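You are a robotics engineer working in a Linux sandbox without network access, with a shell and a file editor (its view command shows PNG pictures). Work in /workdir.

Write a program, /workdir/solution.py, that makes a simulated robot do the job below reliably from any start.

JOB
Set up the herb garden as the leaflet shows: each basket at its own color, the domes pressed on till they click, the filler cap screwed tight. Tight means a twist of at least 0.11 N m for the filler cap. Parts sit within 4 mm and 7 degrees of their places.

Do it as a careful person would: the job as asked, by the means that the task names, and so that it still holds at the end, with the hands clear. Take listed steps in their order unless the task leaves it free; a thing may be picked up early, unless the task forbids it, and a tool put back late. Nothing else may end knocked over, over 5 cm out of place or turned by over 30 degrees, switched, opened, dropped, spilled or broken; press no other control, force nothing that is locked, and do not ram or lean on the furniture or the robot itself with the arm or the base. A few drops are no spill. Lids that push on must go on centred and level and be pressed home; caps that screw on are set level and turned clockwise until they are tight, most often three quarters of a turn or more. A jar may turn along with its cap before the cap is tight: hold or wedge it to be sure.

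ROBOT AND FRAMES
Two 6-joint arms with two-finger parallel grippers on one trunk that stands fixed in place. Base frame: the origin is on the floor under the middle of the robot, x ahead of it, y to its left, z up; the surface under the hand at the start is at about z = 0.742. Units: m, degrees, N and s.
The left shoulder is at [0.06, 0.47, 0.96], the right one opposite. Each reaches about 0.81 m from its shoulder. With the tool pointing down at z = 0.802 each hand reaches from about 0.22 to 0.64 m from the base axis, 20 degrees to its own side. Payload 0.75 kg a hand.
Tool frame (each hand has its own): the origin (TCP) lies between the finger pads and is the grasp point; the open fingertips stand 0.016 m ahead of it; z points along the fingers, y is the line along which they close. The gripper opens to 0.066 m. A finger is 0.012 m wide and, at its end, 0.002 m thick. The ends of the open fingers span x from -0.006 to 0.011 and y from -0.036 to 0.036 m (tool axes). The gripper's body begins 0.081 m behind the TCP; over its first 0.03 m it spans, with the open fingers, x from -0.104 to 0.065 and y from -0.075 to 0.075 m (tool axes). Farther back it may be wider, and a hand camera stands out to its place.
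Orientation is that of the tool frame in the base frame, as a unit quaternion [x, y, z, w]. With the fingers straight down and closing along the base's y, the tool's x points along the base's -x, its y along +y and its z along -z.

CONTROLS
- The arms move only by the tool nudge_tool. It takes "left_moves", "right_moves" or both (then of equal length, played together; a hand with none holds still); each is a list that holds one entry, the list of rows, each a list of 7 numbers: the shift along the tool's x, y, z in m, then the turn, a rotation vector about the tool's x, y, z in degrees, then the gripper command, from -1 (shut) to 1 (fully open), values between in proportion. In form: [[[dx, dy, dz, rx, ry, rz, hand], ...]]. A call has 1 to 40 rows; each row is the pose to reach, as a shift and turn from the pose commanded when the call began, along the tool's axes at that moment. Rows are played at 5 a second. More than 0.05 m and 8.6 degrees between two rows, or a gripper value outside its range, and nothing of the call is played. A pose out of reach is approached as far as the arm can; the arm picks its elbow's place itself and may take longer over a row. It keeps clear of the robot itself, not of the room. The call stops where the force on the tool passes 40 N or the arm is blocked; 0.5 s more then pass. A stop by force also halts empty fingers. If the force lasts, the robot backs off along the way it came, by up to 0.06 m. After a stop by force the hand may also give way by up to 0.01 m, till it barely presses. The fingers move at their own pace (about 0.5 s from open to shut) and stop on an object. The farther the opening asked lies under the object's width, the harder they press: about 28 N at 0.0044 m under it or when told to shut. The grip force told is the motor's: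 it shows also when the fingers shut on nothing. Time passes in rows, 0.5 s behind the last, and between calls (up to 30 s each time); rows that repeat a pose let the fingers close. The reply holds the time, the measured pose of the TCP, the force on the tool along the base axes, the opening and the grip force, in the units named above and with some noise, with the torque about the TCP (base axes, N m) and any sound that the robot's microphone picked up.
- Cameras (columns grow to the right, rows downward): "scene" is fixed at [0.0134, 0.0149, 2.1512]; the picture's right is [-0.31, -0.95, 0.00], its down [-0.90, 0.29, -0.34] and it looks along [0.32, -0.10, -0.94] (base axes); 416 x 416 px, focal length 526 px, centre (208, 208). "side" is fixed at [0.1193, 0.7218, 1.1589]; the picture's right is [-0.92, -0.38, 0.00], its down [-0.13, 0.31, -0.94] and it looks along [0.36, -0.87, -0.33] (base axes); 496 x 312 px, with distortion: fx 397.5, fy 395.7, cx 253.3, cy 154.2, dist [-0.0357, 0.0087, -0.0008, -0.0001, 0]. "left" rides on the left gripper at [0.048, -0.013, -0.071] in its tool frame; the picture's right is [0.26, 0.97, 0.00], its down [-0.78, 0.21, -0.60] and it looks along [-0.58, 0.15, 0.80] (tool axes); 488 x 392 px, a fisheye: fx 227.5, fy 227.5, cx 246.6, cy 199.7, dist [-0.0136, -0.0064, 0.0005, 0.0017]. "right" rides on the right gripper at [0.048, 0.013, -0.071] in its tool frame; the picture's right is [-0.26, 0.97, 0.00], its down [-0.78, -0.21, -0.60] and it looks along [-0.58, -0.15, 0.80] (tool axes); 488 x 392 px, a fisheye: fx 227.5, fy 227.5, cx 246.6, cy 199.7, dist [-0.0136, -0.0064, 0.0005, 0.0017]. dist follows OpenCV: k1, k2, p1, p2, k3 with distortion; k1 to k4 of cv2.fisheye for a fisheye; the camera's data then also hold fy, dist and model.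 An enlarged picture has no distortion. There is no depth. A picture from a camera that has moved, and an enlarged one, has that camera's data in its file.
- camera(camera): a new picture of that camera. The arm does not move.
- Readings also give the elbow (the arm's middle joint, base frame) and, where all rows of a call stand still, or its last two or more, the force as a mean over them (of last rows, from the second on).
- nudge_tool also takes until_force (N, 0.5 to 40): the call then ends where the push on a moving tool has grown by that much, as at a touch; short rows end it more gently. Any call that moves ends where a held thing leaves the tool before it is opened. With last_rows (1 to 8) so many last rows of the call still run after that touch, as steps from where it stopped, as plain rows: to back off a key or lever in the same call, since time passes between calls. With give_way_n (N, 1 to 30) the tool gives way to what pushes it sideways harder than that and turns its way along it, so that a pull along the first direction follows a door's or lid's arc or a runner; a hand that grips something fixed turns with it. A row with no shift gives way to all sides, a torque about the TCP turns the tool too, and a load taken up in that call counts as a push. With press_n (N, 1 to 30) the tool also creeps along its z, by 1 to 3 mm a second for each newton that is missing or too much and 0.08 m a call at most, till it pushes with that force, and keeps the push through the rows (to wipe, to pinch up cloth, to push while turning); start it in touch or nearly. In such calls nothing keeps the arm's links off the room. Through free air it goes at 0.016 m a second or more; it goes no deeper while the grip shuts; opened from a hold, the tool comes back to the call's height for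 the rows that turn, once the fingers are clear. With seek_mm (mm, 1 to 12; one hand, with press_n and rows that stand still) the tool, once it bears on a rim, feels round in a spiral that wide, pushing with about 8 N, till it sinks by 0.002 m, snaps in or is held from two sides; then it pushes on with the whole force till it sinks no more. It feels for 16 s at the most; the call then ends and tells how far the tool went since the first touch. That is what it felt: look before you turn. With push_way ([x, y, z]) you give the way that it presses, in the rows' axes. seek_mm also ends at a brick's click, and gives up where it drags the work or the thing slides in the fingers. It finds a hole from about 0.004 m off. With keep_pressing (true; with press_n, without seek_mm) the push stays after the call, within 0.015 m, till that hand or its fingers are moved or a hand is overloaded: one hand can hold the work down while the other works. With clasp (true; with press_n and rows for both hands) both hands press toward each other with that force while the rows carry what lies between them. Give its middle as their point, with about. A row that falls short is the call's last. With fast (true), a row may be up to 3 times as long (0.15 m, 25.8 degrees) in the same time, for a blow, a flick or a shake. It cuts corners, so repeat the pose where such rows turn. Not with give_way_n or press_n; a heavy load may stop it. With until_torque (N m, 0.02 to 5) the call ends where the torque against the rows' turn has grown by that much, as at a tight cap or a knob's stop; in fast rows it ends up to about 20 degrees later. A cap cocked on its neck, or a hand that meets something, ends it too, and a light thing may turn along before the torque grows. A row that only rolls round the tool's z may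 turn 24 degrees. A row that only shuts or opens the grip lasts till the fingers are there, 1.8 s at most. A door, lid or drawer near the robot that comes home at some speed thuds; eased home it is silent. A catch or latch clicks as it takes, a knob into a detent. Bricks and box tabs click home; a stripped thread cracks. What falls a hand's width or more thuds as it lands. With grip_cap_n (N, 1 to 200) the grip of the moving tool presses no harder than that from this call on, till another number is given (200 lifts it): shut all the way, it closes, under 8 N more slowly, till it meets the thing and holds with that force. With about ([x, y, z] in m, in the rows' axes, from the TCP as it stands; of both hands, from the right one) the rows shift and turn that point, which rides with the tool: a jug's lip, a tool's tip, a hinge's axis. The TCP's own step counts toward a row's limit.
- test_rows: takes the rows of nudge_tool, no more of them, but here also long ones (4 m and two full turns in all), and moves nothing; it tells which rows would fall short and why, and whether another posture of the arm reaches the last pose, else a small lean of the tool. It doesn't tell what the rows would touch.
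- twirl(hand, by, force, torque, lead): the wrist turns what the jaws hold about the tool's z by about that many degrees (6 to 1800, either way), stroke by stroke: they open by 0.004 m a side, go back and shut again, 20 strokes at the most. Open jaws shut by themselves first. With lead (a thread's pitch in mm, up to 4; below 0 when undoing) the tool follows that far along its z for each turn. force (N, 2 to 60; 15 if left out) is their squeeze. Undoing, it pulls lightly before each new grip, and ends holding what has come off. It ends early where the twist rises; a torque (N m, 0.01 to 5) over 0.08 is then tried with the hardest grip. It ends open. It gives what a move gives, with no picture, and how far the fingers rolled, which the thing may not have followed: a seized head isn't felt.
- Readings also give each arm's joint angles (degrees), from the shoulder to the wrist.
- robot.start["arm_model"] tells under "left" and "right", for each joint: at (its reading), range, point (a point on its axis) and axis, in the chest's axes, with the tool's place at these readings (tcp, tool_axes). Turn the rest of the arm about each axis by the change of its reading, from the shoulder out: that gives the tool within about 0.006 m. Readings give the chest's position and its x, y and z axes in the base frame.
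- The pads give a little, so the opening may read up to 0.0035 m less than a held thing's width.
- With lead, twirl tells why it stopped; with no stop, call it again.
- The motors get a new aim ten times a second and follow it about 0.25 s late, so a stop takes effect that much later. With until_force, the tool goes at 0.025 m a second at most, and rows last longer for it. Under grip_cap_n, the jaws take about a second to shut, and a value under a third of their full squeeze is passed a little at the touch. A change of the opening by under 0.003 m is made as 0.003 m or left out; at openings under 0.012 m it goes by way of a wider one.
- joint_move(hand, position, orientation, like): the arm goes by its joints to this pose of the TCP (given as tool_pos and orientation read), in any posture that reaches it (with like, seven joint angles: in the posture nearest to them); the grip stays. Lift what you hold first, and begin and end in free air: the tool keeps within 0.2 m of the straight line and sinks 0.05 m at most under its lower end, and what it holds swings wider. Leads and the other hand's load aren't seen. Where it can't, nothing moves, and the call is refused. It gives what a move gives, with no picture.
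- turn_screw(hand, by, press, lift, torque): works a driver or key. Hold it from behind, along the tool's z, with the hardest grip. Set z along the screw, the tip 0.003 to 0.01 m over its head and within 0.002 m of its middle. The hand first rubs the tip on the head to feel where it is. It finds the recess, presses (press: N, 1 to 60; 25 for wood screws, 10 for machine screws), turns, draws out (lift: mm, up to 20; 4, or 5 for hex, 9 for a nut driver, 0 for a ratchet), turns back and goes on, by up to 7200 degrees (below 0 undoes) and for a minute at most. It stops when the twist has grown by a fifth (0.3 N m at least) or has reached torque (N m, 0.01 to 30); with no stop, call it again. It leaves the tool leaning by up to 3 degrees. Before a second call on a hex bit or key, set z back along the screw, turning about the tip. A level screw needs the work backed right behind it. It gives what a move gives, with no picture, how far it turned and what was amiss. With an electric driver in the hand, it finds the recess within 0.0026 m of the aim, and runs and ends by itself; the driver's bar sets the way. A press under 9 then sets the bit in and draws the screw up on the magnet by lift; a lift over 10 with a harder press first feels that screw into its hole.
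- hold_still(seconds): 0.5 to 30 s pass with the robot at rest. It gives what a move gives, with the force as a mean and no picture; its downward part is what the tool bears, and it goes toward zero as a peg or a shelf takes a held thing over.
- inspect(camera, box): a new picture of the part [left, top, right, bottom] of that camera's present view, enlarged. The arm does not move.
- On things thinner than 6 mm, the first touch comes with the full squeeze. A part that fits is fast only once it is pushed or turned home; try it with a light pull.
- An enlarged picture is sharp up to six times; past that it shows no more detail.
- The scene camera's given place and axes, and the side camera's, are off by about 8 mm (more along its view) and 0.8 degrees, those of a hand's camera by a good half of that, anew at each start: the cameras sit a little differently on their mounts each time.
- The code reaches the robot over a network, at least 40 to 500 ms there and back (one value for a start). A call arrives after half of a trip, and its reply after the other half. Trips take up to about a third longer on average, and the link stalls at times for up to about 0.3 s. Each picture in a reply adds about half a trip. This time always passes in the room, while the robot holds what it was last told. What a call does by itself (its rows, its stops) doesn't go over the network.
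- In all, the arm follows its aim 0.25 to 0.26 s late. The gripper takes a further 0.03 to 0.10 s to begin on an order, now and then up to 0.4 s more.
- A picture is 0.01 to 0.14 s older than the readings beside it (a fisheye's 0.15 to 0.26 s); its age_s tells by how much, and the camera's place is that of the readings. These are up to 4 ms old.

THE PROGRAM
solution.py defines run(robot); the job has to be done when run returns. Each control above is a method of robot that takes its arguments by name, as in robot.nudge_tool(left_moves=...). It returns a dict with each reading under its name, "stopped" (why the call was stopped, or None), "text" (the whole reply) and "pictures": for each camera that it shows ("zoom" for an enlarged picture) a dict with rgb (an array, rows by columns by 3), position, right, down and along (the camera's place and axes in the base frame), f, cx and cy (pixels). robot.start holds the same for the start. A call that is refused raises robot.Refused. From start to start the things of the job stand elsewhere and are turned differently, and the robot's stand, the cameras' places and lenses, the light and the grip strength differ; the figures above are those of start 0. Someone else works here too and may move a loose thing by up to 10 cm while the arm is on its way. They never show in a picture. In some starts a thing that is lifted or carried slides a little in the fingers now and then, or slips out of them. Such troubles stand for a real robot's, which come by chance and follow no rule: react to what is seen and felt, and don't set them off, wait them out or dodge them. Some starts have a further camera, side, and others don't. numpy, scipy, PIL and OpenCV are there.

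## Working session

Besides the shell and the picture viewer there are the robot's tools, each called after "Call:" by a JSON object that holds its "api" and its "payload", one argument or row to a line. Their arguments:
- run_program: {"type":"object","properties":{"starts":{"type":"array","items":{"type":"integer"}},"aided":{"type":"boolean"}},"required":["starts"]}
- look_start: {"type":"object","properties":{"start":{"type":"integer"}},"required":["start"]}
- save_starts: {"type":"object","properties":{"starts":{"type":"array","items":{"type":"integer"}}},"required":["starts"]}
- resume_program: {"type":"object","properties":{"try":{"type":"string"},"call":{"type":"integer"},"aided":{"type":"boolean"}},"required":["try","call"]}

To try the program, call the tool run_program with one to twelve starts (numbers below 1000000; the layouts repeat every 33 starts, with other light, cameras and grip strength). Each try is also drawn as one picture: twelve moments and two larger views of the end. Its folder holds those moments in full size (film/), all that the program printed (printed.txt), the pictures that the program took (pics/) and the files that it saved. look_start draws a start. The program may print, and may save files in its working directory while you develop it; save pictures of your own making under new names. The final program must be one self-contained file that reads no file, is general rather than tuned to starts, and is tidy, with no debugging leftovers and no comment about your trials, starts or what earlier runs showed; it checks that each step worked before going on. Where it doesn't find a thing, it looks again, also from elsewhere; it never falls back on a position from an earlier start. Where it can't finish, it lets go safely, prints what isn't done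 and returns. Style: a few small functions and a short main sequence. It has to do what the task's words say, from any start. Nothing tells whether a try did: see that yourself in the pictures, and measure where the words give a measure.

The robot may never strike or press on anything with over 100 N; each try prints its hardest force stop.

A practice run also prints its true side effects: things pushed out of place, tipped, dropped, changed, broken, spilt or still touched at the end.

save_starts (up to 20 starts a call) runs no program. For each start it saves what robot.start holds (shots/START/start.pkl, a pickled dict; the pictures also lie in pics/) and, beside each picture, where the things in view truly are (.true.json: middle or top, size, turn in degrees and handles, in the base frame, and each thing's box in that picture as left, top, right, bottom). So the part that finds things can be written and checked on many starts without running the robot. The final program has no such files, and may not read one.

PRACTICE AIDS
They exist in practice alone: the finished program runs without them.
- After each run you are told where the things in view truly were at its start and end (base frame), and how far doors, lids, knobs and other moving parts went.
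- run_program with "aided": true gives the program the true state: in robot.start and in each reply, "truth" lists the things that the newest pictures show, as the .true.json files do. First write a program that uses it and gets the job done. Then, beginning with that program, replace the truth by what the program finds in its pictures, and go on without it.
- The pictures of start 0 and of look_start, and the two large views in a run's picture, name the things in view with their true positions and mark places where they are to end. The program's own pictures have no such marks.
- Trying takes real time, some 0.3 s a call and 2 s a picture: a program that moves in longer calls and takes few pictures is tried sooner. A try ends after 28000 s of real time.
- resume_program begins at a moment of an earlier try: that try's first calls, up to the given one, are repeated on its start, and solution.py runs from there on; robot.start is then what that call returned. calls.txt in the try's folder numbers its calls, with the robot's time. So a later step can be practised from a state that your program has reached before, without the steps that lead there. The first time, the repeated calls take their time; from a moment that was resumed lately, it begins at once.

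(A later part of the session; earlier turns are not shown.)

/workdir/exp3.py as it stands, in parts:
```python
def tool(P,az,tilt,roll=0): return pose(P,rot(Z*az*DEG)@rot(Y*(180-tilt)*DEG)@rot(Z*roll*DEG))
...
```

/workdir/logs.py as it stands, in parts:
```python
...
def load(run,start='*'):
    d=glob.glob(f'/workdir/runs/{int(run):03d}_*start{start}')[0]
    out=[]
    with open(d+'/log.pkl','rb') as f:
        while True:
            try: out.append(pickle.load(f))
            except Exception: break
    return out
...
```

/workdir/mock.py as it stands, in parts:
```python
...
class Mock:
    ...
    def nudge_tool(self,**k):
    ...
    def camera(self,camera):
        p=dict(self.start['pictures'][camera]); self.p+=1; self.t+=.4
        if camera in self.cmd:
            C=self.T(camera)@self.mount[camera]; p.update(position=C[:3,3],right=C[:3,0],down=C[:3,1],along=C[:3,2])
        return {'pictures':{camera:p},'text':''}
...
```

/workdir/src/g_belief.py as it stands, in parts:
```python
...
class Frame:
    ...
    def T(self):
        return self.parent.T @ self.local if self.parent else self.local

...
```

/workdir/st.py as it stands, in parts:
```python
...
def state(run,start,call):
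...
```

```bash
cd /workdir && cat src/k_plan.py src/j_bench.py
```

```text
# ---------------------------------------------------------------- choosing grips and ways

def strain(arm, tools):
    """How awkward these tool poses are for the arm; infinite where it cannot work there."""
    waist, shoulder, elbow, forearm, wrist, roll = np.moveaxis(arm.aim(tools), -1, 0) / DEG
    able = ((np.abs(waist) < 120) & (shoulder < 69.7) & (elbow > 25) & (elbow < 165) & (np.abs(forearm) < 140)
            & (wrist > 18) & (wrist < 120) & (np.abs(roll) < 163))
    cost = ((np.maximum(60 - elbow, 0) / 12) ** 2 + (np.maximum(40 - wrist, 0) / 15) ** 2
            + (np.maximum(shoulder - 63, 0) / 3) ** 2 + (forearm / 100) ** 2 + (roll / 200) ** 2)
    return np.where(able, cost, np.inf)


def hold_costs(bench, tools, rise):
    """Cost for each arm of working at these tool poses and of rising from them. Beyond the table's top there may be
    furniture, which the gripper's side block has to stay above."""
    tilt = np.arccos(np.clip(-tools[..., 2, 2], -1, 1)) / DEG
    sight = np.arccos(np.clip(-tools[..., 2, :3] @ (-0.58, 0, 0.8), -1, 1)) / DEG
    block = tools[..., :3, :] @ (-0.104, 0, -0.097, 1)
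    astray = (block[..., 2] < bench.table.T[2, 3] + 0.1) & ~covers(bench.top, block)
    cost = 6 * np.tanh((tilt / 50) ** 2) + (np.maximum(sight - 65, 0) / 12) ** 2 + 20 * astray
    return np.array([cost + (strain(arm, tools) + strain(arm, raised(tools, rise))) / 2 for arm in bench.arms])


def options(bench, part, T, rise, grips=None, obstacles=()):
    """Tool poses, by grip and turn, for the part at the pose T, and their costs for each arm."""
    grips = grips or part.grips
    tools = T @ part.kind.alike @ np.array([grip.T for grip in grips])[:, None]
    costs, things = hold_costs(bench, tools, rise), bench.things(part) + list(obstacles)
    for i, grip in enumerate(grips):
        able = np.isfinite(costs[:, i]).any(0)
        if able.any():
            room = bench.hand_room(tools[i, able], grip.width + SPARE, things)
            costs[:, i, able] += np.where(room > -4 * MM, 4 * np.exp(-room.clip(-4 * MM) / (3 * MM)), np.inf)
            costs[:, i] += grip.cost + part.tried.count(grip)
    return tools, costs


def cheapest(costs):
    return np.unravel_index(costs.argmin(), costs.shape)


def stopovers(bench, part, rest):
    """Poses where the part could be put down for a new grip: on the table, the deck also on the tank's rim."""
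    inside = cv2.erode(bench.top * ~bench.clutter, np.ones((21, 21)))
    places = np.array([pose((x, y, 0)) for x in np.arange(0.24, 0.62, 0.025) for y in np.arange(-0.5, 0.45, 0.025)])
    poses = (places[:, None] @ part.kind.headings(rest, 16)).reshape(-1, 4, 4)
    poses = list(bench.table.T @ poses[covers(inside, spread_out(poses, 0.8 * part.kind.shape.dots[::13])).all(1)])
    if part is bench.deck:
        poses += [bench.tank.T @ pose((x * MM, 0, RIM * MM), turn * DEG * Z)
                  for x in range(-105, 106, 15) for turn in (-30, -15, 0, 15, 30) if abs(x) > 15]
    return np.array(poses)


def overhang(part):
    """How far a part has to be drawn out from under the robot's base plate before it can be lifted."""
    return max(BASE_PLATE.corners()[:, 0].max() + 0.012 - apply(part.T, part.kind.shape.corners())[:, 0].min(), 0)


def plan(bench, part, goal):
    """Arm, grip and the tool's pose on the part for taking it, and a stopover if that grip cannot bring it to its goal."""
    tools, taking = options(bench, part, part.T, 0.03)
    taking = np.maximum(taking, hold_costs(bench, pose(overhang(part) * X) @ tools, 0.03))
    leaving = options(bench, part, goal, part.kind.depth + 0.01)[1].min(2)
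    leaving[:, len(part.kind.grips):] = np.inf
    costs, stop = taking + leaving[..., None], None
    for rest in part.kind.rests[:None if part.toppled else 1] * int(costs.min() > 9):
        poses = stopovers(bench, part, rest)
        holds = part.kind.alike[::3 if part.kind.round else 1] @ np.array([grip.T for grip in part.grips])[:, None]
        easiest = np.array([hold_costs(bench, poses[:, None] @ hold, 0.03).min(2) for hold in holds]).transpose(2, 1, 0)
        onward = easiest + (easiest + leaving).min((1, 2), keepdims=True) + 5
        rough = (taking.min(2) + onward).min((1, 2))
        free = (poses[i] for i in np.argsort(rough) if rough[i] < costs.min() and has_room(bench, part, poses[i]))
        for T in islice(free, 12 if part.kind.round and not part.toppled else 60):
            between = options(bench, part, T, 0.03)[1].min(2)
            total = taking + between[..., None] + (between + leaving).min() + 5
            if total.min() < costs.min():
                costs, stop = total, T
        leaving = np.minimum(leaving, onward.min(0, initial=np.inf) + 5)
    if np.isinf(costs.min()):
        part.missed.append(part.T)
        raise Trouble('no grip reaches both the part and its place')
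    arm, grip, turn = cheapest(costs)
    return bench.arms[arm], part.grips[grip], inv(part.T) @ tools[grip, turn], stop


def free_place(bench, arm):
    """A pose on the table at which the arm can put down what it holds, within easy reach and upright if it can."""
    part, index = arm.load, bench.arms.index(arm)
    holds = part.kind.alike @ arm.hold.T
    poses = stopovers(bench, part, min(part.kind.rests, key=lambda rest: max((rest @ holds)[:, 2, 2].min(), -0.45)))
    costs = hold_costs(bench, poses[:, None] @ holds, 0.03)[index].min(1)
    costs += 50 * np.maximum(np.linalg.norm((poses - arm.foot)[:, :2, 3], axis=1) - 0.45, 0)
    for T in poses[np.argsort(costs)[:np.isfinite(costs).sum()]]:
        if has_room(bench, part, T) and np.isfinite(options(bench, part, T, 0.03, arm.holds())[1][index].min()):
            return T
    raise Trouble('there is no place to put it down')


def has_room(bench, part, T):
    shape, things = part.kind.shape, bench.things(part) + [(BASE_PLATE, pose(-0.05 * Z))]
    if T[2, 3] > bench.table.T[2, 3] + 0.05:
        return True
    return all(min(other.distance(apply(inv(U) @ T, shape.dots)).min(), shape.distance(apply(inv(T) @ U, other.dots)).min())
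               > 0.012 for other, U in things)


def way_room(bench, arm, path):
    tools, things = np.array([arm.reached(q) for q in path]), bench.things(arm.load)
    room = bench.hand_room(tools, max(arm.width, arm.opening), things)
    if arm.load:
        room = np.minimum(room, bench.room(spread_out(tools @ arm.load.local, arm.load.kind.shape.dots), things).min(1))
    return room


def finely(path):
    """A path of joint readings in small steps, without its first point."""
    return np.vstack([np.linspace(a, b, int(np.abs(a - b).max() / (2 * DEG) + 1.999))[1:] for a, b in zip(path, path[1:])])


def travel(bench, arm, goal):
    """Takes the tool through free air to a pose: up, across and down, and slowly where room is short."""
    start, best = arm.tool.T, (np.inf, None)
    for height, span in product((0, 0.03, 0.06, 0.1, 0.15, 0.2), (0.588, 0.5, 0.42)):
        up, down = [arm.ascent(T, max(start[2, 3], goal[2, 3]) + height - T[2, 3], span) for T in (start, goal)]
        path = finely(np.vstack([up, down[::-1]]))
        if len(path) == 0:
            return
        room, places = way_room(bench, arm, np.vstack([up[0], path])), np.array([arm.reached(q) for q in path])
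        ends = [gap + 0.5 * np.linalg.norm((places - T)[:, :2, 3], axis=1) - 2 * MM
                for gap, T in ((room[0], start), (room[-1], goal))]
        lack = (np.minimum(np.min(ends, 0), 0.025) - room[1:]).max() + 4 * max(min(room[0], room[-1], 3 * MM) - room.min(), 0)
        best = min(best, (lack, path), key=itemgetter(0))
        if lack < 0:
            break
    if best[0] > 0.02:
        raise Trouble('there is no free way')
    arm.follow(best[1], 1 if best[0] < 0 else 0.4)


def parked(arm):
    return np.linalg.norm((arm.tool.T - arm.home)[:3, 3]) < 0.03


def call_up(bench, arm):
    """Clears the way for this arm."""
    for other in bench.arms:
        if other is not arm and not parked(other):
            travel(bench, other, other.home)


# ---------------------------------------------------------------- the work place

BASKETS = ('blue', 'green', 'orange', 'purple', 'yellow')


class Bench:
    """The arms, the cameras and all that is known of the things on the table."""

    def __init__(self, robot):
        self.link, self.belief = link, belief = Link(robot), Belief()
        self.table = Frame(belief, None, pose(0.742 * Z), spread((0, 0, 8), (0.1, 0.1, 0)))
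        self.scene = Camera(link, 'scene', belief, None, View(robot.start['pictures']['scene'], None).given,
                            spread((6, 6, 12), 0.6))
        self.arms = [Arm(link, name, belief) for name in ('left', 'right')]
        self.parts, self.top, self.clutter = [], np.zeros(CELLS, np.uint8), np.zeros(CELLS, bool)
        self.leaflet, self.tank = self.add('leaflet', LEAFLET, 'white'), self.add('tank', TANK, 'white')
        self.deck, self.lamp = self.add('deck', DECK, 'dark'), self.add('lamp', LAMP, 'white')
        self.post = self.add('post', POST, 'grey')
        self.baskets = {colour: self.add(colour + ' basket', BASKET, colour) for colour in BASKETS}
        self.cap, self.pump = self.add('filler cap', CAP, 'blue'), self.add('pump', PUMP, 'dark')
        self.sponges = [self.add('sponge', SPONGE, 'brown') for _ in HOLES]
        self.domes = [self.add('dome', DOME, 'clear') for _ in HOLES]
        for arm in self.arms:
            view, fingers = View(robot.start['pictures'][arm.name], arm.camera), finger_shape(round(arm.width / MM))
            self.accept(Fit(view, arm.tool, lambda T: fingers.edges, inv(arm.mount), self.doubt(view, arm.tool)))

    def add(self, name, kind, colour):
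        self.parts.append(Part(self.belief, name, kind, colour))
        return self.parts[-1]

    def other(self, arm):
        return self.arms[1 - self.arms.index(arm)]

    def known(self, *but):
        return [part for part in self.parts if part.located and part not in but]

    def squash(self, part):
        """How a soft part is pressed flat by the fingers that hold it."""
        for arm in self.arms:
            if arm.load is part and part.kind.soft:
                across, share = part.local[1, :3], np.clip(1 - (arm.width + 0.7 * MM) / arm.hold.width, 0, 0.25)
                return pose(turn=np.eye(3) - share * np.outer(across, across))
        return pose()

    def edges(self, view, part, T):
        """The edge points of a part that can be seen when T is its pose in the camera."""
        shape, T = part.kind.shape, T @ self.squash(part)
        eye = np.linalg.inv(T)[:3, 3]
        edges = shape.seen_from(eye)
        edges = edges[view.shows(view.project(apply(T, edges[:, :3])))]
        screens = [(other.kind.shape, inv(other.T) @ view.T @ T, -0.3 * MM) for other in self.known(part)]
        screens += [(shape, pose(), -0.15 * MM), (view.camera.fingers, view.camera.local @ view.aim @ T, 0.8 * MM)]
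        screens += [(gripper_shape(round(arm.width / MM)), inv(arm.tool.T) @ view.T @ T, MM)
                    for arm in self.arms if arm.camera is not view.camera]
        for screen, U, margin in screens:
            edges = edges[~screen.hides(apply(U, edges[:, :3]), apply(U, eye), margin)]
        return turned(self.squash(part), edges)

    def doubt(self, view, frame):
        """Covariance of a frame's pose in the camera."""
        H = frame.slope_in(view.camera)
        return H @ self.belief.cov @ H.T + spread(0.3, 0.2)

    def fit(self, view, part):
        return Fit(view, part, lambda T: self.edges(view, part, T), inv(view.T) @ part.T, self.doubt(view, part))

    def accept(self, fit, least=0.55):
        if fit.share > least:
            step = twist(inv(fit.frame.T) @ fit.view.T @ fit.T)
            trust = np.linalg.inv(np.eye(6) + fit.info @ slack(fit.T, fit.middle))
            self.belief.update(fit.frame.slope_in(fit.view.camera), trust @ fit.info, trust @ (fit.pull + fit.info @ step))
        return fit.share > least

    def observe(self, view, part):
        """Follows a part in a picture. Where its outline fits poorly, it may have slid in the fingers or,
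        which takes more to believe, been knocked."""
        fit, sure = self.fit(view, part), 0.6 if part.colour == 'clear' and part.parent is self.table else 0.71
        held = part.parent is view.camera.parent
        if fit.count > 25 and fit.share < (0.96 if held else 0.87):
            other = wide_fit(view, part, lambda T: self.edges(view, part, T), self.doubt(view, part) + part.jolt(), 10)
            margin = 0.03 + (0 if held else 3 * np.exp(-2 * max(other.merit, -3)))
            if other.count > 25 and other.share > sure and other.merit > fit.merit + margin:
                part.loosen(part.jolt())
                fit = other
        jump = np.linalg.norm(apply(view.T @ fit.T, fit.middle) - apply(part.T, fit.middle))
        return self.accept(fit, min(0.55 + 0.05 * jump / MM, sure)) and fit.count >= 20

    def orient(self, view, parts):
        """Finds a group of parts all at once, where the group's pose in the camera is far from sure."""
        def edges_at(T):
            return np.vstack([turned(U, self.edges(view, part, T @ U)) for part, U in layout])
        layout, cov = [(part, inv(parts[0].T) @ part.T) for part in parts], self.belief.cov.copy()
        found = self.accept(wide_fit(view, parts[0], edges_at, self.doubt(view, parts[0]), 40), 0.6)
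        self.belief.cov += 0.03 * (cov - self.belief.cov)
        return found

    def find(self, views, parts, wary=True):
        """Looks all over the table for those of the parts that are missing, in the pictures of one camera.
        A wary search takes only what shows plainly. A part that was lost may have toppled."""
        def trial(score, T):
            part.attach(self.table, (4, 4, 0.1), (0.1, 0.1, 5), self.table.T @ T)
            fit = self.fit(max(views, key=lambda view: view.margin(apply(part.T, part.kind.shape.corners()))), part)
            surprise = part.surprise(wary) + 0.3 * covers(self.clutter, part.middle)
            return (fit.share > 0.5) * (score + fit.share - surprise), score, T, fit
        chart, fits = TableMap(views, self), []
        for part in [part for part in parts if not part.located]:
            rests = part.kind.rests[:1 if part.lost_at is None else None]
            trials = [trial(*candidate) for candidate in sum((chart.candidates(part, rest)[:6] for rest in rests), [])]
            worth, score, T, fit = max(trials, key=itemgetter(0), default=(0,) * 4)
            if trials and fit.share < 0.85 and not part.kind.round:
                trials += [trial(score - 0.15, pose(T[:3, 3]) @ U @ pose(turn=T[:3, :3])) for U in turns(18)]
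                worth, score, T, fit = max(trials, key=itemgetter(0))
            part.forget()
            if worth > 0.9 and fit.share > 0.62 * wary:
                part.attach(self.table, 0, 0, fit.view.T @ fit.T)
                fits.append((fit, T))
        for fit, T in fits:
            fit.frame.attach(self.table, (100, 100, 0.1), (0.1, 0.1, 20), self.table.T @ T)
            self.accept(fit, 0)

    def overview(self):
        """Enlarged pictures of the whole table from the scene camera."""
        whole = self.scene.shoot()
        ground = whole.pixels([(x, y, 0.74) for x in np.linspace(0.25, 0.7, 5) for y in np.linspace(-0.6, 0.45, 10)])
        middles = np.unique(np.clip(np.round(4 * ground / whole.size), 1, 3), axis=0) * whole.size / 4
        return [self.scene.zoom(middle, whole.size[0] / 4) for middle in middles]

    def map_table(self, views):
        """Notes where things show that are not of the kit, and the rest of the table's top."""
        chart = TableMap(views, self)
        self.clutter = chart.seen & ~chart.bare & ~ndimage.binary_dilation(chart.shadows(self.things()), iterations=5)
        self.top = chart.top * ~ndimage.binary_opening(self.clutter, np.ones((9, 9)))

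    def room(self, points, things):
        """How far points are from the table, the robot's base plate and these shapes at their poses."""
        gaps = np.minimum(points[..., 2] - self.table.T[2, 3], BASE_PLATE.distance(points) - 0.005)
        low, high = points.reshape(-1, 3).min(0) - 0.03, points.reshape(-1, 3).max(0) + 0.03
        for shape, T in things:
            corners = apply(T, shape.corners())
            if (corners.max(0) > low).all() and (corners.min(0) < high).all():
                gaps = np.minimum(gaps, shape.distance(apply(inv(T), points)))
        return gaps

    def things(self, *but):
        return [(part.kind.shape, part.T) for part in self.known(*but) if part.parent not in but]

    def hand_room(self, tools, width, things):
        """Room around the gripper at these poses; more is asked for the farther from the fingertips."""
        dots = gripper_dots(width)
        return (self.room(spread_out(tools, dots), things) - 0.04 * (TIP[2] - dots[:, 2])).min(-1)


def slack(T, middle):
    """What a single picture cannot tell of a part whose pose in the camera is T, about the middle of what it shows."""
    sight = apply(T, middle)
    far, A = np.linalg.norm(sight), carry(pose(middle, T[:3, :3].T @ rot(cross(Z, unit(sight)))))
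    return A @ spread((0.1 + 0.4 * far, 0.1 + 0.4 * far, 2 * far + 6 * far ** 2), (1.2 * far, 1.2 * far, 0.2 * far)) @ A.T


def turned(T, edges):
    return np.column_stack([apply(T, edges[:, :3]), edges[:, 3:6] @ T[:3, :3].T, edges[:, 6:9] @ T[:3, :3].T, edges[:, 9]])


def spread_out(poses, points):
    return points @ poses[..., :3, :3].swapaxes(-1, -2) + poses[..., None, :3, 3]
```

```bash
cd /workdir && cat src/n_finish.py src/l_look.py; ./seg.sh 046 114 1020 1034 | cut -c1-330
```

```text
# ---------------------------------------------------------------- screwing and pressing

PITCH, TIGHT, JOINT_DRAG = 3 * MM, 0.11, 0.075
PRODS = grips((0, 0, 33), 0, tilts=range(-30, 51, 10))


def best_stroke(bench, cap):
    """The arm and the holds on the cap, in clockwise order, of the longest easy stroke."""
    tools, costs = options(bench, cap, cap.T, 0.02)
    best = (0, None, None)
    for a, g, first in np.ndindex(costs.shape):
        order = (first - np.arange(15)) % len(ROUND)
        smooth = np.abs(np.diff(bench.arms[a].aim(tools[g, order]), axis=0)).max(1) < 35 * DEG
        count = np.cumprod((costs[a, g, order] < costs.min() + 5) & np.r_[True, smooth]).sum()
        count -= 1 - count % 2
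        if count > 1:
            merit = (count - 1) / (3 + costs[a, g, order[:count]].mean())
            best = max(best, (merit, bench.arms[a], inv(cap.T) @ tools[g, order[:count]]), key=itemgetter(0))
    if not best[0]:
        raise Trouble('no arm can turn it')
    return best[1:]


def stroke(arm, cap, holds, squeeze):
    """Grips the cap, turns it piece by piece while bearing down, and goes back with open fingers. The stroke ends
    where two pieces running meet the twist of a tight cap; returns for each piece whether it did."""
    arm.grip(0, squeeze)
    firm = []
    for k in range(2, len(holds), 2):
        arm.follow(arm.aim(raised(cap.T @ holds[k - 1:k + 1], -k * PITCH / len(ROUND))), 0.7, push=4)
        firm.append(arm.torque > JOINT_DRAG - TIGHT * arm.tool.T[2, 2])
        if sum(firm[-2:]) == 2:
            break
    arm.grip(arm.width + 2 * SPARE)
    arm.follow(arm.aim(cap.T @ holds[k::-1]), 1, push=0)
    return firm


def screw(bench, cap, seat):
    """Turns the cap, stroke by stroke, till it is down on the deck and withstands the twist."""
    arm, holds = best_stroke(bench, cap)
    reach_for(bench, arm, cap, holds[0], cap.kind.grips[0].width)
    firm = []
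    while len(firm) < 2 * len(ROUND):
        firm += stroke(arm, cap, holds, cap.kind.squeeze if len(firm) < 1.2 * len(ROUND) else 28)
        bench.tank.slide(1.5, 0.7)
        cap.loosen(spread((0.3, 0.3, 1), 0.5))
        if cap not in look(bench, arm, *garden(bench)) or not seat.holds(cap):
            raise Trouble('it does not show on the neck')
        if sum(firm[-2:]) == 2 and cap.local[2, 3] < (DECK_TOP + 2) * MM:
            return arm.rise(0.04)
        arm.line(cap.T @ holds[0], push=0)
    raise Trouble('it does not get tight')


def press(bench, dome, seat):
    """Presses on the dome's top with the shut fingers, harder and harder till it clicks."""
    if bench.link.clicks:
        return
    tools, costs = options(bench, dome, seat.T, 0.02, PRODS)
    a, g, k = cheapest(costs)
    arm, hold = bench.arms[a], inv(dome.T) @ tools[g, k]
    tips = apply(hold, gripper_dots(0))
    hold[:3, 3] += 32 * MM * Z - tips[tips[:, 2] < tips[:, 2].min() + 0.5 * MM].mean(0)
    dome.tried.append(PRODS[g])
    call_up(bench, arm)
    travel(bench, arm, arm.above(dome.T @ hold, 0.02))
    if dome not in look(bench, arm, *garden(bench)):
        raise Trouble('it does not show on the basket')
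    arm.opening, push = 3 * MM, 6
    arm.line(raised(dome.T @ hold, 5 * MM))
    arm.line(dome.T @ hold, push=3)
    arm.line(pose((seat.T - dome.T)[:3, 3]) @ dome.T @ hold, push=push)
    while not bench.link.clicks and arm.push < 31 and push < 50:
        push += min(9, 34 - arm.push)
        arm.line(arm.tool.T, push=push)
    arm.rise(0.02)
    arm.opening = OPEN
    arm.rise(0.02)
    dome.loosen(spread((0.5, 0.5, 2), 2))
    look(bench, arm, *garden(bench))
    if not bench.link.clicks:
        raise Trouble('it did not click')


# ---------------------------------------------------------------- looking around

def views(bench, arm, spots):
    """Pictures with a target before the fingers, from those spots that the arm can get to. A spot is the target,
    the heading from the way out from the shoulder, the tool's tilt and its distance."""
    if not any(other.load for other in bench.arms):
        call_up(bench, arm)
    for target, heading, tilt, distance in spots:
        out = target - arm.foot[:3, 3]
        T = pose(target, Z * (np.arctan2(out[1], out[0]) + arm.side * heading * DEG)) @ pose(turn=Y * (180 - tilt) * DEG)
        T = arm.lifted(T @ pose(distance * np.array([0.2, 0, -1])), 0, 0.56)
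        if within_limits(arm.aim(T), 3 * DEG) and bench.hand_room(T, OPEN, bench.things()) > 0.02:
            arm.opening = OPEN
            travel(bench, arm, T)
            yield arm.shoot()


def calibrate(bench, arm):
    """Learns the arm's errors from views of the parts in several postures."""
    parts, oriented = bench.known(bench.leaflet), False
    if not parts:
        raise Trouble('the scene camera does not show the parts')
    far = parts[0].T[:3, 3]
    near = np.array([0.38, 0.3 * arm.side, far[2]])
    for view in views(bench, arm, ((far, 0, 0, 0.24), (near, 0, 0, 0.2), (near, 70, -15, 0.16), (far, 50, 20, 0.2),
                                   (far, -30, 25, 0.18))):
        oriented = oriented or bench.orient(view, parts)
        for part in bench.known():
            if oriented and np.linalg.norm((part.T - view.T)[:3, 3]) < 0.42:
                bench.observe(view, part)
    if not oriented:
        raise Trouble(f'the {arm.name} camera does not show the parts')


def nearest_arm(bench, point):
    return min(bench.arms, key=lambda arm: np.linalg.norm(point - arm.foot[:3, 3]))


def table_views(bench, hints):
    """Pictures from the hands' cameras: of these points first, then of the whole table."""
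    for point in hints:
        yield from views(bench, nearest_arm(bench, point), [(point, 0, 20, 0.08), (point, 0, 35, 0.16)])
    places = ((0.3, 0.58), (0.55, 0.55), (0.6, 0.25), (0.45, 0.05), (0.24, 0.15), (0.26, 0.35))
    for posture, arm in product(((0, -10, 0.24), (60, -25, 0.16)), bench.arms[::-1]):
        yield from views(bench, arm, [(np.array([x, y * arm.side, bench.table.T[2, 3]]), *posture) for x, y in places])


def sweep(bench, parts):
    """Looks over the table till all of these parts are found: warily, and then once more."""
    for wary in (True, False):
        pictures = table_views(bench, [part.lost_at for part in parts if part.lost_at is not None])
        while (missing := [part for part in parts if not part.located]) and (view := next(pictures, None)):
            bench.find([view], missing, wary)
    if missing:
        raise Trouble('no camera shows the ' + ' or the '.join(part.name for part in missing))


def look_around(bench):
    for arm in bench.arms:
        arm.reset()
        arm.rise(max(1.03 - arm.tool.T[2, 3], 0.01))
    call_up(bench, None)
    overview = bench.overview()
    bench.find(overview, bench.parts)
    bench.find(overview, [bench.leaflet], wary=False)
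    for arm in bench.arms:
        calibrate(bench, arm)
    call_up(bench, None)
    bench.find(overview, bench.parts)
    sweep(bench, [part for part in bench.parts if part is not bench.leaflet])
    bench.map_table(overview)


def seen_in(bench, view, parts):
    return [part for part in dict.fromkeys(parts) if bench.observe(view, part)]


def look(bench, arm, *parts):
    """Takes a picture with the hand's camera; returns those of the parts that it finds there."""
    return seen_in(bench, arm.shoot(), parts)


def look_on(bench, arm, target, radius):
    """Sets the free hand to watch a place from the side."""
    for view in islice(views(bench, arm, [(target, heading, 60, 0.32) for heading in (-45, -25, 0)]), 1):
        arm.gaze = view.around(target, radius)


def garden(bench):
    """The tank and all that is built on it."""
    parts = [bench.tank]
    for holder in parts:
        parts += [part for part in bench.parts if part.parent is holder]
    return parts


def from_above(bench, part, radius):
    """An enlarged picture of what lies around the part, with both arms out of the way."""
    call_up(bench, None)
    return bench.scene.zoom(*bench.scene.shoot().around(part.middle, radius))


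def find_garden(bench):
    """Makes sure of where the garden stands; it may have been pushed."""
    view, parts = from_above(bench, bench.tank, 0.3), garden(bench)
    if not seen_in(bench, view, [part for part in parts if part in (bench.tank, bench.deck)]):
        bench.tank.slide(50, 15)
        if not bench.orient(view, parts):
            raise Trouble('the tank does not show')


def shows(bench, part):
    """Looks at a part from several sides and tells whether it is there."""
    pictures = views(bench, nearest_arm(bench, part.middle), [(part.middle, heading, 35, 0.09) for heading in (-35, 0, 35)])
    seen = [part in seen_in(bench, view, garden(bench) + [part]) for view in pictures]
    return 2 * sum(seen) > len(seen)


def label_colours(bench):
    """The colours of the deck's labels, hole by hole."""
    def hue(logs):
        return unit(logs - logs.mean(-1, keepdims=True))
    view = from_above(bench, bench.deck, 0.2)
    bench.observe(view, bench.deck)
    spots = np.array([[(x + u, v, DECK_TOP) for u in range(-18, 19, 2) for v in range(-49, -39)] for x, _ in HOLES])
    labels = hue(np.log(view.sample(view.pixels(apply(bench.deck.T, spots * MM))).mean(1) + 8))
    baskets = hue(np.array([(COLOURS[name][0], 0, COLOURS[name][1]) for name in bench.baskets]))
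    return [list(bench.baskets)[k] for k in linear_sum_assignment(labels @ baskets.T, maximize=True)[1]]
1990 fit left post 0.98 60 m 1.56 [0. 0. -0.1 0.1 0.1 -0.3]
1990 fit left tank 0.93 36 m 1.09 [-0.2 0. -0.1 -0.1 -0. 0.]
1990 fit left deck 0.92 16 m 1.09 [0.1 0.1 -0. 0. -0. 0.]
1990 fit right tank 0.95 57 m 1.56 [-0. 0.1 0.1 -0. 0. -0.]
1990 fit right deck 0.90 177 m 2.08 [0.4 0.1 0.2 0. 0.1 -0.]
1990 fit right green basket 0.85 78 m 1.47 [-0.1 0.4 0.2 -0.1 0. -0.1]
1990 fit right filler cap 0.83 63 m 1.32 [0.1 0.1 0.1 0. -0. 0.]
1990 fit right sponge 0.54 36 m 0.37 [0.4 -0.2 -0.2 0.1 -0.3 0.]
1990 fit right post 0.85 43 m 1.32 [-0.1 -0.8 1.2 -0.6 -0.1 0.3]
1994 TEXT stops so far: 11, the hardest at 59 N
1994 line left miss [-0.66 0.64 1.1] [0.13 0.04 -0.08] F [-5.3, 7.5, 0.8] w 21.0 (None,)
1994 fit left post 0.96 62 m 1.49 [0.1 -0.1 -0.5 0.2 -0. -0.1]
1994 fit left tank 0.71 18 m 0.56 [0.2 -0. 0. -0. 0. -0.]
1994 fit left deck 0.68 21 m 0.92 [0. 0. -0. 0. -0. 0.]
1994 fit right tank 0.91 48 m 1.44 [-0. -0.2 -0. 0. 0. -0.]
1994 fit right deck 0.90 177 m 2.08 [0.4 0. 0.1 0. 0.1 0.]
1994 fit right green basket 0.83 78 m 1.45 [-0. 0.2 0.1 -0. 0. -0.]
1994 fit right filler cap 0.87 63 m 1.33 [0.1 0.1 0.1 -0. -0. 0.]
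1994 fit right sponge 0.52 36 m 0.39 [0.5 -0.2 -0.4 0.2 -0.2 0.]
1994 fit right post 0.87 52 m 1.44 [-0.1 -0.2 0.4 -0.1 -0. -0.1]
1994 LOWER 40 beside 1.0 above 40.9 [-0.8 -0.8 40.9 0.1 0.2 -0.2] ()
1994 TROUBLE it has shifted too far in the fingers
1998 TEXT stops so far: 11, the hardest at 59 N
1999 TEXT stops so far: 11, the hardest at 59 N
2005 TEXT stops so far: 11, the hardest at 59 N
2005 travel left [0.35 0.42 0.79] miss [0.53 0.15 0.73] q [-9. 30. 110. 1. 70. -5.]
2005 fit left post 0.97 57 m 1.52 [0.3 -0.6 0.2 1.2 0.3 0.5]
2005 fit right tank 0.96 57 m 1.56 [0. -0.1 -0.1 -0. -0. -0.]
2005 fit right deck 0.91 177 m 2.12 [0.4 0.1 0. -0. 0.1 0.1]
2005 fit right green basket 0.86 78 m 1.50 [-0. 0.3 0. -0.1 0. -0.]
2005 fit right filler cap 0.90 63 m 1.33 [0.1 0.2 0.1 -0. -0. 0.]
2005 fit right sponge 0.35 34 m 0.06 [0.7 -0.8 -1. -0.2 -0.1 0.]
2005 fit right post 0.95 68 m 1.26 [-0.1 -0.9 -0.4 0.8 0.1 -0.2]
2008 TEXT stops so far: 12, the hardest at 263 N
2008 TEXT stopped in row 5 (left hand): the force on the tool passed its limit at 263 N (the readings are from after the stop
2008 TROUBLE stopped in row 5 (left hand): the force on the tool passed its limit at 263 N (the readings are from after the s
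2008 TROUBLE the post could not be fitted
2010 TEXT stops so far: 12, the hardest at 263 N
2011 TEXT stops so far: 12, the hardest at 263 N
2011 TROUBLE there is no free way
2014 TEXT stops so far: 12, the hardest at 263 N
```

```bash
cd /workdir && cat logs.py | head -40; cat st.py | head -40; cat > t.py <<'E'
import logs, numpy as np
L=logs.load(46,114)
print(type(L), len(L))
for i in range(1026,1034):
    c=L[i]
    print(i, [ (k if not isinstance(k,(dict,list)) else type(k)) for k in (c if not isinstance(c,dict) else c.keys())][:8])
E
python3 t.py
```

```text
import pickle, glob
def load(run,start='*'):
    d=glob.glob(f'/workdir/runs/{int(run):03d}_*start{start}')[0]
    out=[]
    with open(d+'/log.pkl','rb') as f:
        while True:
            try: out.append(pickle.load(f))
            except Exception: break
    return out
def pics(L):
    """(note, kw, picture, last readings, truth)"""
    out=[]; note=(None,{}); last=L[0][2]
    for n,kw,r in L[1:]:
        if n.startswith('note:'): note=(n[5:],kw); continue
        if 'left_tool_pos' in r: last=r
        for p in r.get('pictures',{}).values(): out.append((note[0],note[1],p,last,r.get('truth')))
    return out
"""state(run,start,call) -> bench as saved at that call"""
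from mock import *
import logs
def state(run,start,call):
    d=glob.glob(f'/workdir/runs/{int(run):03d}_*start{start}')[0]
    class R:
        class Refused(Exception): pass
        start=pickle.load(open(d+'/log.pkl','rb'))[2]
    b=Bench(R); F=b.belief.frames; f=open(d+'/states.pkl','rb'); n=-1
    while n<call: n,s=pickle.load(f)
    for fr,(p,dd) in zip(F,s['frames']): vars(fr).update(dd); fr.parent=None if p is None else F[p]
    for a,dd in zip(b.arms,s['arms']): vars(a).update({k:v for k,v in dd.items() if k=='command' or np.shape(v)==np.shape(getattr(a,k,None))})
    b.belief.cov=s['cov']; b.top=np.unpackbits(s['top']).reshape(b.top.shape); b.clutter=np.unpackbits(s['clutter']).reshape(b.top.shape)>0
    return b
<class 'list'> 1142
1026 ['nudge_tool', <class 'dict'>, <class 'dict'>]
1027 ['joint_move', <class 'dict'>, <class 'dict'>]
1028 ['nudge_tool', <class 'dict'>, <class 'dict'>]
1029 ['camera', <class 'dict'>, <class 'dict'>]
1030 ['inspect', <class 'dict'>, <class 'dict'>]
1031 ['nudge_tool', <class 'dict'>, <class 'dict'>]
1032 ['nudge_tool', <class 'dict'>, <class 'dict'>]
1033 ['joint_move', <class 'dict'>, <class 'dict'>]
```

```bash
cd /workdir && cat > t.py <<'E'
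from st import *
np.set_printoptions(precision=4,suppress=True,linewidth=200)
L=logs.load(46,114)
for i in (1028,1031,1032,1033):
    n,kw,r=L[i]
    print(i,n)
    for k,v in kw.items():
        if 'moves' in k: print(np.array(v[0])[-7:])
        else: print(k,v)
    print({k:r[k] for k in r if k.startswith('left')})
    print(r['text'][:500])
b=state(46,114,1030)
a=b.arms[0]
print(np.degrees(a.lag.reshape(4,6)))
print(b.post.T, b.table.T[2,3], a.tool.T)
for p in b.parts: print(p.name, p.parent and getattr(p.parent,'name',type(p.parent).__name__), p.T[:3,3] if p.located else None)
E
python3 t.py; ls runs/046_start114; grep -n -i "side effect\|truly\|post" runs/046_start114/*.txt | grep -v dev.txt | cut -c1-250| tail -20
```

```text
1028 nudge_tool
grip_cap_n 28
[[ 0.0814  0.386  -0.067   3.8896 90.1745 16.5951 -1.    ]
 [ 0.1177  0.3836 -0.0486  4.2558 90.196  16.9599 -1.    ]
 [ 0.1532  0.3805 -0.0311  4.774  90.2837 17.073  -1.    ]
 [ 0.1896  0.3779 -0.0128  5.1387 90.3256 17.3297 -1.    ]
 [ 0.2138  0.3762 -0.0007  5.3828 90.359  17.4699 -1.    ]
 [ 0.226   0.3753  0.0054  5.5042 90.3733 17.5307 -1.    ]
 [ 0.226   0.3753  0.0054  5.5042 90.3733 17.5307 -1.    ]]
{'left_tool_pos': [0.3551, 0.4279, 0.7885], 'left_orientation': [0.038, 0.966, 0.039, -0.251], 'left_wrist_force': [2.3, 1.0, 12.5], 'left_torque': [-0.07, 0.22, 0.02], 'left_grip_width': 0.021, 'left_grasp_force': 25.8, 'left_joint angles': [8.8, 29.9, 0.0, 109.6, -1.2, 70.0, 4.9], 'left_elbow': [0.259, 0.439, 1.1901], "left joints allow a turn about the tool's z of": [180.0, -170.0]}
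t: 2005.2
left_tool_pos: [0.3551, 0.4279, 0.7885]
left_orientation: [0.038, 0.966, 0.039, -0.251]
left_wrist_force: [2.3, 1.0, 12.5]
left_torque: [-0.07, 0.22, 0.02]
left_grip_width: 0.021
left_grasp_force: 25.8
left_joint angles: [8.8, 29.9, 0.0, 109.6, -1.2, 70.0, 4.9]
left_elbow: [0.259, 0.439, 1.1901]
right_tool_pos: [0.5705, -0.2315, 0.9276]
right_orientation: [0.608, -0.605, -0.371, -0.357]
right_wrist_force: [1.2, -0.1, 2.8]
right_torque: [-0.03, 0.09, 0.21]
right_grip_width: 0.066
right_
1031 nudge_tool
grip_cap_n 28
[[-0.0024 -0.0006  0.0041 -0.266   0.0268 -0.0334 -1.    ]
 [-0.0102 -0.0015  0.0072 -0.228  -0.7653 -0.0285 -1.    ]
 [-0.0166 -0.0025  0.0183 -0.2672 -0.8642  0.0006 -1.    ]
 [-0.0198 -0.003   0.0241 -0.2883 -0.8936  0.0146 -1.    ]
 [-0.0198 -0.003   0.0241 -0.2883 -0.8936  0.0146 -1.    ]]
{'left_tool_pos': [0.3492, 0.4389, 0.7716], 'left_orientation': [0.036, 0.963, 0.046, -0.264], 'left_wrist_force': [0.2, -0.1, -5.1], 'left_torque': [-0.06, -0.2, 0.02], 'left_grip_width': 0.0175, 'left_grasp_force': 26.6, 'left_joint angles': [7.6, 32.6, 0.0, 110.0, -2.4, 68.5, 4.8], 'left_elbow': [0.2699, 0.4421, 1.1811], "left joints allow a turn about the tool's z of": [180.0, -170.0]}
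t: 2008.0
left_tool_pos: [0.3492, 0.4389, 0.7716]
left_orientation: [0.036, 0.963, 0.046, -0.264]
left_wrist_force: [0.2, -0.1, -5.1]
left_torque: [-0.06, -0.2, 0.02]
left_grip_width: 0.0175
left_grasp_force: 26.6
left_joint angles: [7.6, 32.6, 0.0, 110.0, -2.4, 68.5, 4.8]
left_elbow: [0.2699, 0.4421, 1.1811]
right_tool_pos: [0.5704, -0.2314, 0.9267]
right_orientation: [0.608, -0.605, -0.371, -0.357]
right_wrist_force: [1.3, 0.3, -1.6]
right_torque: [-0.05, 0.0, -0.03]
right_grip_width: 0.066
ri
1032 nudge_tool
grip_cap_n 28
[[ 0.0015  0.0005 -0.0066 -0.1236 -0.8819 -0.2398 -1.    ]
 [ 0.0079  0.0015 -0.0185 -0.2097 -1.2607 -0.4408 -1.    ]
 [ 0.0117  0.0025 -0.0349 -0.189  -2.0672 -0.6122 -1.    ]
 [ 0.0225  0.0041 -0.0519 -0.2311 -2.0658 -0.8156 -1.    ]
 [ 0.0298  0.0051 -0.0633 -0.2528 -2.063  -0.9565 -1.    ]
 [ 0.0335  0.0057 -0.069  -0.2665 -2.0636 -1.0275 -1.    ]
 [ 0.0335  0.0057 -0.069  -0.2665 -2.0636 -1.0275 -1.    ]]
{'left_tool_pos': [0.3559, 0.44, 0.8465], 'left_orientation': [0.033, 0.967, 0.05, -0.248], 'left_wrist_force': [0.8, -0.4, -6.1], 'left_torque': [-0.02, -0.17, -0.02], 'left_grip_width': 0.0175, 'left_grasp_force': 26.1, 'left_joint angles': [7.7, 21.9, 0.0, 108.8, -2.9, 78.6, 5.1], 'left_elbow': [0.2259, 0.448, 1.2161], "left joints allow a turn about the tool's z of": [180.0, -170.0]}
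t: 2010.1
left_tool_pos: [0.3559, 0.44, 0.8465]
left_orientation: [0.033, 0.967, 0.05, -0.248]
left_wrist_force: [0.8, -0.4, -6.1]
left_torque: [-0.02, -0.17, -0.02]
left_grip_width: 0.0175
left_grasp_force: 26.1
left_joint angles: [7.7, 21.9, 0.0, 108.8, -2.9, 78.6, 5.1]
left_elbow: [0.2259, 0.448, 1.2161]
right_tool_pos: [0.5704, -0.2314, 0.9267]
right_orientation: [0.608, -0.605, -0.371, -0.357]
right_wrist_force: [1.3, 0.4, -0.5]
right_torque: [-0.04, 0.01, 0.0]
right_grip_width: 0.066
right
1033 joint_move
hand left
position [0.3559440161194059, 0.4400736624830451, 0.8614822607233161]
like [7.7, 21.9, 0.0, 108.8, -2.9, 78.6, 5.1]
orientation [0.031754982539650624, 0.9669430788319998, 0.050561278156726834, -0.2479037323921478]
{'left_tool_pos': [0.3498, 0.4409, 0.8514], 'left_orientation': [0.032, 0.963, 0.052, -0.263], 'left_wrist_force': [0.0, -0.4, -4.7], 'left_torque': [-0.07, -0.17, 0.03], 'left_grip_width': 0.0175, 'left_grasp_force': 26.9, 'left_joint angles': [7.7, 21.6, 0.0, 108.8, -2.8, 80.7, 5.1], 'left_elbow': [0.2242, 0.4479, 1.217]}
t: 2011.1
left_tool_pos: [0.3498, 0.4409, 0.8514]
left_orientation: [0.032, 0.963, 0.052, -0.263]
left_wrist_force: [0.0, -0.4, -4.7]
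left_torque: [-0.07, -0.17, 0.03]
left_grip_width: 0.0175
left_grasp_force: 26.9
left_joint angles: [7.7, 21.6, 0.0, 108.8, -2.8, 80.7, 5.1]
left_elbow: [0.2242, 0.4479, 1.217]
right_tool_pos: [0.5704, -0.2314, 0.9267]
right_orientation: [0.608, -0.605, -0.371, -0.357]
right_wrist_force: [1.1, 0.9, 0.7]
right_torque: [-0.02, 0.03, 0.01]
right_grip_width: 0.066
rig
[[-0.1284 -0.1923  0.0588  0.0704 -0.1556 -0.0879]
 [ 0.     -0.1354 -0.0959 -0.5187 -0.1659  0.    ]
 [ 0.1275  0.1857  0.4078  0.133   0.2085  0.2357]
 [ 0.      0.0839  0.      0.      0.      0.    ]]
[[ 0.5527  0.4486  0.7023  0.2196]
 [-0.8331  0.2758  0.4795  0.5865]
 [ 0.0214 -0.8501  0.5262  1.0775]
 [ 0.      0.      0.      1.    ]] 0.7409604906774269 [[-0.8223 -0.5691 -0.0011  0.2091]
 [-0.5691  0.8223 -0.0023  0.5793]
 [ 0.0022 -0.0013 -1.      1.0803]
 [ 0.      0.      0.      1.    ]]
leaflet Frame [0.6781 0.087  0.7427]
tank Frame [0.472  0.0674 0.7425]
deck tank [0.4719 0.0672 0.8023]
lamp Frame [ 0.6274 -0.2028  0.7419]
post Frame [0.2196 0.5865 1.0775]
blue basket Frame [ 0.428  -0.2337  0.7414]
green basket deck [0.4345 0.1766 0.777 ]
orange basket Frame [0.2969 0.0711 0.7417]
purple basket Frame [ 0.3178 -0.0918  0.7415]
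yellow basket Frame [0.3658 0.0119 0.7418]
filler cap deck [ 0.5268 -0.0228  0.8131]
pump tank [0.4806 0.141  0.7486]
sponge Frame [0.3666 0.0952 0.742 ]
sponge Frame [ 0.6323 -0.008   0.7423]
sponge Frame [ 0.416  -0.0945  0.7417]
sponge Frame [ 0.4875 -0.37    0.7412]
sponge green basket [0.4339 0.1765 0.7794]
dome Frame [0.4419 0.2729 0.7425]
dome Frame [0.204  0.5746 1.0903]
dome Frame [0.4183 0.3501 0.7427]
dome Frame [0.6337 0.3382 0.7431]
dome Frame [0.4687 0.4676 0.7431]
calls.txt
dev.txt
film
film.png
fits.pkl
found.pkl
log.pkl
obs.pkl
pics
printed.txt
solution.py
states.pkl
runs/046_start114/printed.txt:20:post: laid down
runs/046_start114/printed.txt:21:post: it has shifted too far in the fingers
runs/046_start114/printed.txt:22:post: it has shifted too far in the fingers
runs/046_start114/printed.txt:23:post: it has shifted too far in the fingers
runs/046_start114/printed.txt:24:post: it has shifted too far in the fingers
runs/046_start114/printed.txt:25:post: it has shifted too far in the fingers
runs/046_start114/printed.txt:26:post: it has shifted too far in the fingers
runs/046_start114/printed.txt:27:post: it has shifted too far in the fingers
runs/046_start114/printed.txt:28:post: it has shifted too far in the fingers
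runs/046_start114/printed.txt:29:post: it has shifted too far in the fingers
runs/046_start114/printed.txt:30:post: stopped in row 5 (left hand): the force on the tool passed its limit at 263 N (the readings are from after the stop); the commanded pose is now the measured one
runs/046_start114/printed.txt:31:Stopped the post could not be fitted
```

```bash
cd /workdir && sed -n 1026,1036p runs/046_start114/calls.txt | cut -c1-150; cat > solution.py <<'E'
import numpy as np
def show(r):
    for t in r.get('truth', []):
        print('  ', str(t)[:230])
def run(robot):
    rows = np.array([[-0.0024,-0.0006,0.0041,-0.266,0.0268,-0.0334,-1],[-0.0102,-0.0015,0.0072,-0.228,-0.7653,-0.0285,-1],
      [-0.0166,-0.0025,0.0183,-0.2672,-0.8642,0.0006,-1],[-0.0198,-0.003,0.0241,-0.2883,-0.8936,0.0146,-1]])
    print(robot.start['left_tool_pos'])
    show(robot.camera(camera='scene'))
    robot.camera(camera='left')
    last = np.zeros(7)
    for row in rows:
        d = row - last; d[6] = -1; last = row
        r = robot.nudge_tool(left_moves=[[d.tolist()]])
        print({k: r[k] for k in ('left_tool_pos', 'left_wrist_force', 'left_grip_width', 'stopped')})
        robot.camera(camera='left')
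    show(robot.camera(camera='left'))
E
```

```text
1026 1997.8 s nudge_tool
1027 1998.8 s joint_move
1028 2005.2 s nudge_tool
1029 2005.4 s camera
1030 2005.9 s inspect
1031 2008.0 s nudge_tool
1032 2010.1 s nudge_tool
1033 2011.1 s joint_move
1034 2013.9 s nudge_tool
1035 2015.0 s joint_move
1036 2016.9 s nudge_tool
```

Call:
{"api": "resume_program", "payload": {
  "try": "046_start114",
  "call": 1030,
  "aided": true
}}

```text
start 114: the program ran to its end; ended at 2012 s after 11 calls; force stops 11, the hardest at 59 N; side effects: hg post is still touched; picture: runs/047_start114/film.png
truly, at the start (base frame, m): herb garden tank middle [0.489, 0.073, 0.776], turned -77.0 degrees; garden pump middle [0.472, -0.149, 0.766], turned 99.0 degrees; herb garden deck middle [0.265, 0.295, 0.758], turned -79.0 degrees; green pod basket middle [0.327, -0.168, 0.768], turned -127.0 degrees; peat sponge middle [0.367, 0.096, 0.771], turned -35.0 degrees; yellow pod basket middle [0.367, 0.013, 0.768], turned 177.0 degrees; peat sponge middle [0.529, 0.265, 0.771], turned -66.0 degrees; blue pod basket middle [0.43, -0.232, 0.768], turned -152.0 degrees; peat sponge middle [0.417, -0.093, 0.771], turned 150.0 degrees; purple pod basket middle [0.319, -0.091, 0.768], turned -80.0 degrees; peat sponge middle [0.633, -0.006, 0.771], turned -118.0 degrees; orange pod basket middle [0.298, 0.071, 0.768], turned -108.0 degrees; peat sponge middle [0.489, -0.367, 0.771], turned 167.0 degrees; lamp post middle [0.425, -0.332, 0.751], turned -78.0 degrees; grow lamp middle [0.628, -0.201, 0.758], turned -82.0 degrees; filler cap middle [0.515, -0.214, 0.751], turned 49.0 degrees
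truly, at the end (base frame, m): herb garden tank middle [0.485, 0.072, 0.776], turned -77.0 degrees; garden pump middle [0.479, 0.142, 0.772], turned 104.0 degrees; herb garden deck middle [0.473, 0.068, 0.818], turned -77.0 degrees; green pod basket middle [0.436, 0.175, 0.803], turned 74.0 degrees; peat sponge middle [0.367, 0.096, 0.771], turned -35.0 degrees; yellow pod basket middle [0.368, 0.014, 0.768], turned 176.0 degrees; peat sponge middle [0.422, 0.403, 0.752], turned -130.0 degrees; blue pod basket middle [0.43, -0.232, 0.768], turned -152.0 degrees; peat sponge middle [0.417, -0.093, 0.771], turned 150.0 degrees; purple pod basket middle [0.319, -0.091, 0.768], turned -80.0 degrees; peat sponge middle [0.633, -0.006, 0.771], turned -118.0 degrees; orange pod basket middle [0.296, 0.072, 0.768], turned -108.0 degrees; peat sponge middle [0.489, -0.367, 0.771], turned 167.0 degrees; lamp post middle [0.365, 0.425, 0.761], turned 89.0 degrees; grow lamp middle [0.628, -0.201, 0.758], turned -82.0 degrees; filler cap middle [0.528, -0.022, 0.822], turned -48.0 degrees
topped': None}
{'left_tool_pos': [0.3563, 0.4278, 0.7628], 'left_wrist_force': [-5.3, 1.6, 21.0], 'left_grip_width': 0.0211, 'stopped': None}
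   {'name': 'herb garden tank', 'centre': [0.485, 0.072, 0.776], 'size': [0.3, 0.135, 0.066], 'yaw': -77.0, 'tilt': 0, 'foot_top_z': [0.743, 0.809]}
   {'name': 'garden pump', 'centre': [0.479, 0.142, 0.772], 'size': [0.04, 0.03, 0.046], 'yaw': 104.0, 'tilt': 0, 'foot_top_z': [0.749, 0.795]}
   {'name': 'herb garden deck', 'centre': [0.473, 0.068, 0.818], 'size': [0.3, 0.11, 0.031], 'yaw': -77.0, 'tilt': 0, 'foot_top_z': [0.803, 0.834]}
   {'name': 'green pod basket', 'centre': [0.436, 0.175, 0.803], 'size': [0.042, 0.04, 0.05], 'yaw': 74.0, 'tilt': 0, 'foot_top_z': [0.778, 0.828]}
   {'name': 'peat sponge', 'centre': [0.367, 0.096, 0.771], 'size': [0.024, 0.024, 0.056], 'yaw': -35.0, 'tilt': 0, 'foot_top_z': [0.743, 0.799]}
   {'name': 'yellow pod basket', 'centre': [0.368, 0.014, 0.768], 'size': [0.042, 0.04, 0.05], 'yaw': 176.0, 'tilt': 0, 'foot_top_z': [0.743, 0.793]}
   {'name': 'peat sponge', 'centre': [0.422, 0.403, 0.752], 'size': [0.024, 0.024, 0.056], 'yaw': -130.0, 'tilt': 86, 'foot_top_z': [0.736, 0.768]}
   {'name': 'blue pod basket', 'centre': [0.43, -0.232, 0.768], 'size': [0.042, 0.04, 0.05], 'yaw': -152.0, 'tilt': 0, 'foot_top_z': [0.743, 0.793]}
   {'name': 'peat sponge', 'centre': [0.417, -0.093, 0.771], 'size': [0.024, 0.024, 0.056], 'yaw': 150.0, 'tilt': 0, 'foot_top_z': [0.743, 0.799]}
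   {'name': 'purple pod basket', 'centre': [0.319, -0.091, 0.768], 'size': [0.042, 0.04, 0.05], 'yaw': -80.0, 'tilt': 0, 'foot_top_z': [0.743, 0.793]}
   {'name': 'peat sponge', 'centre': [0.633, -0.006, 0.771], 'size': [0.024, 0.024, 0.056], 'yaw': -118.0, 'tilt': 0, 'foot_top_z': [0.743, 0.799]}
   {'name': 'orange pod basket', 'centre': [0.296, 0.072, 0.768], 'size': [0.042, 0.04, 0.05], 'yaw': -108.0, 'tilt': 0, 'foot_top_z': [0.743, 0.793]}
   {'name': 'peat sponge', 'centre': [0.489, -0.367, 0.771], 'size': [0.024, 0.024, 0.056], 'yaw': 167.0, 'tilt': 0, 'foot_top_z': [0.743, 0.799]}
   {'name': 'lamp post', 'centre': [0.365, 0.425, 0.761], 'size': [0.022, 0.016, 0.16], 'yaw': 89.0, 'tilt': 82, 'foot_top_z': [0.742, 0.78]}
   {'name': 'grow lamp', 'centre': [0.628, -0.201, 0.758], 'size': [0.22, 0.117, 0.031], 'yaw': -82.0, 'tilt': 1, 'foot_top_z': [0.742, 0.774]}
   {'name': 'filler cap', 'centre': [0.528, -0.022, 0.822], 'size': [0.033, 0.033, 0.017], 'yaw': -48.0, 'tilt': 0, 'foot_top_z': [0.814, 0.831]}
```

```bash
cd /workdir && ls runs/047_start114/pics; grep left_tool runs/047_start114/printed.txt; python3 - <<'E'
import glob
from PIL import Image
fs=sorted(glob.glob('runs/047_start114/pics/*left.png'))
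ims=[Image.open(f).resize((732,588)) for f in (fs[0],fs[2],fs[3],fs[-1])]
W=Image.new('RGB',(1464,1176))
for i,m in enumerate(ims): W.paste(m,(732*(i%2),588*(i//2)))
W.save('v/a.png')
E
```

```text
1094_zoom.json
1094_zoom.png
1095_scene.json
1095_scene.png
1096_left.json
1096_left.png
1098_left.json
1098_left.png
1100_left.json
1100_left.png
1102_left.json
1102_left.png
1104_left.json
1104_left.png
1105_left.json
1105_left.png
{'left_tool_pos': [0.3557, 0.4289, 0.784], 'left_wrist_force': [1.7, 0.8, 7.6], 'left_grip_width': 0.021, 'stopped': None}
{'left_tool_pos': [0.3556, 0.4291, 0.7757], 'left_wrist_force': [-4.5, 0.5, 2.4], 'left_grip_width': 0.021, 'stopped': None}
{'left_tool_pos': [0.3558, 0.4279, 0.7654], 'left_wrist_force': [-6.0, 1.6, 9.9], 'left_grip_width': 0.0211, 'stopped': None}
{'left_tool_pos': [0.3563, 0.4278, 0.7628], 'left_wrist_force': [-5.3, 1.6, 21.0], 'left_grip_width': 0.0211, 'stopped': None}
```

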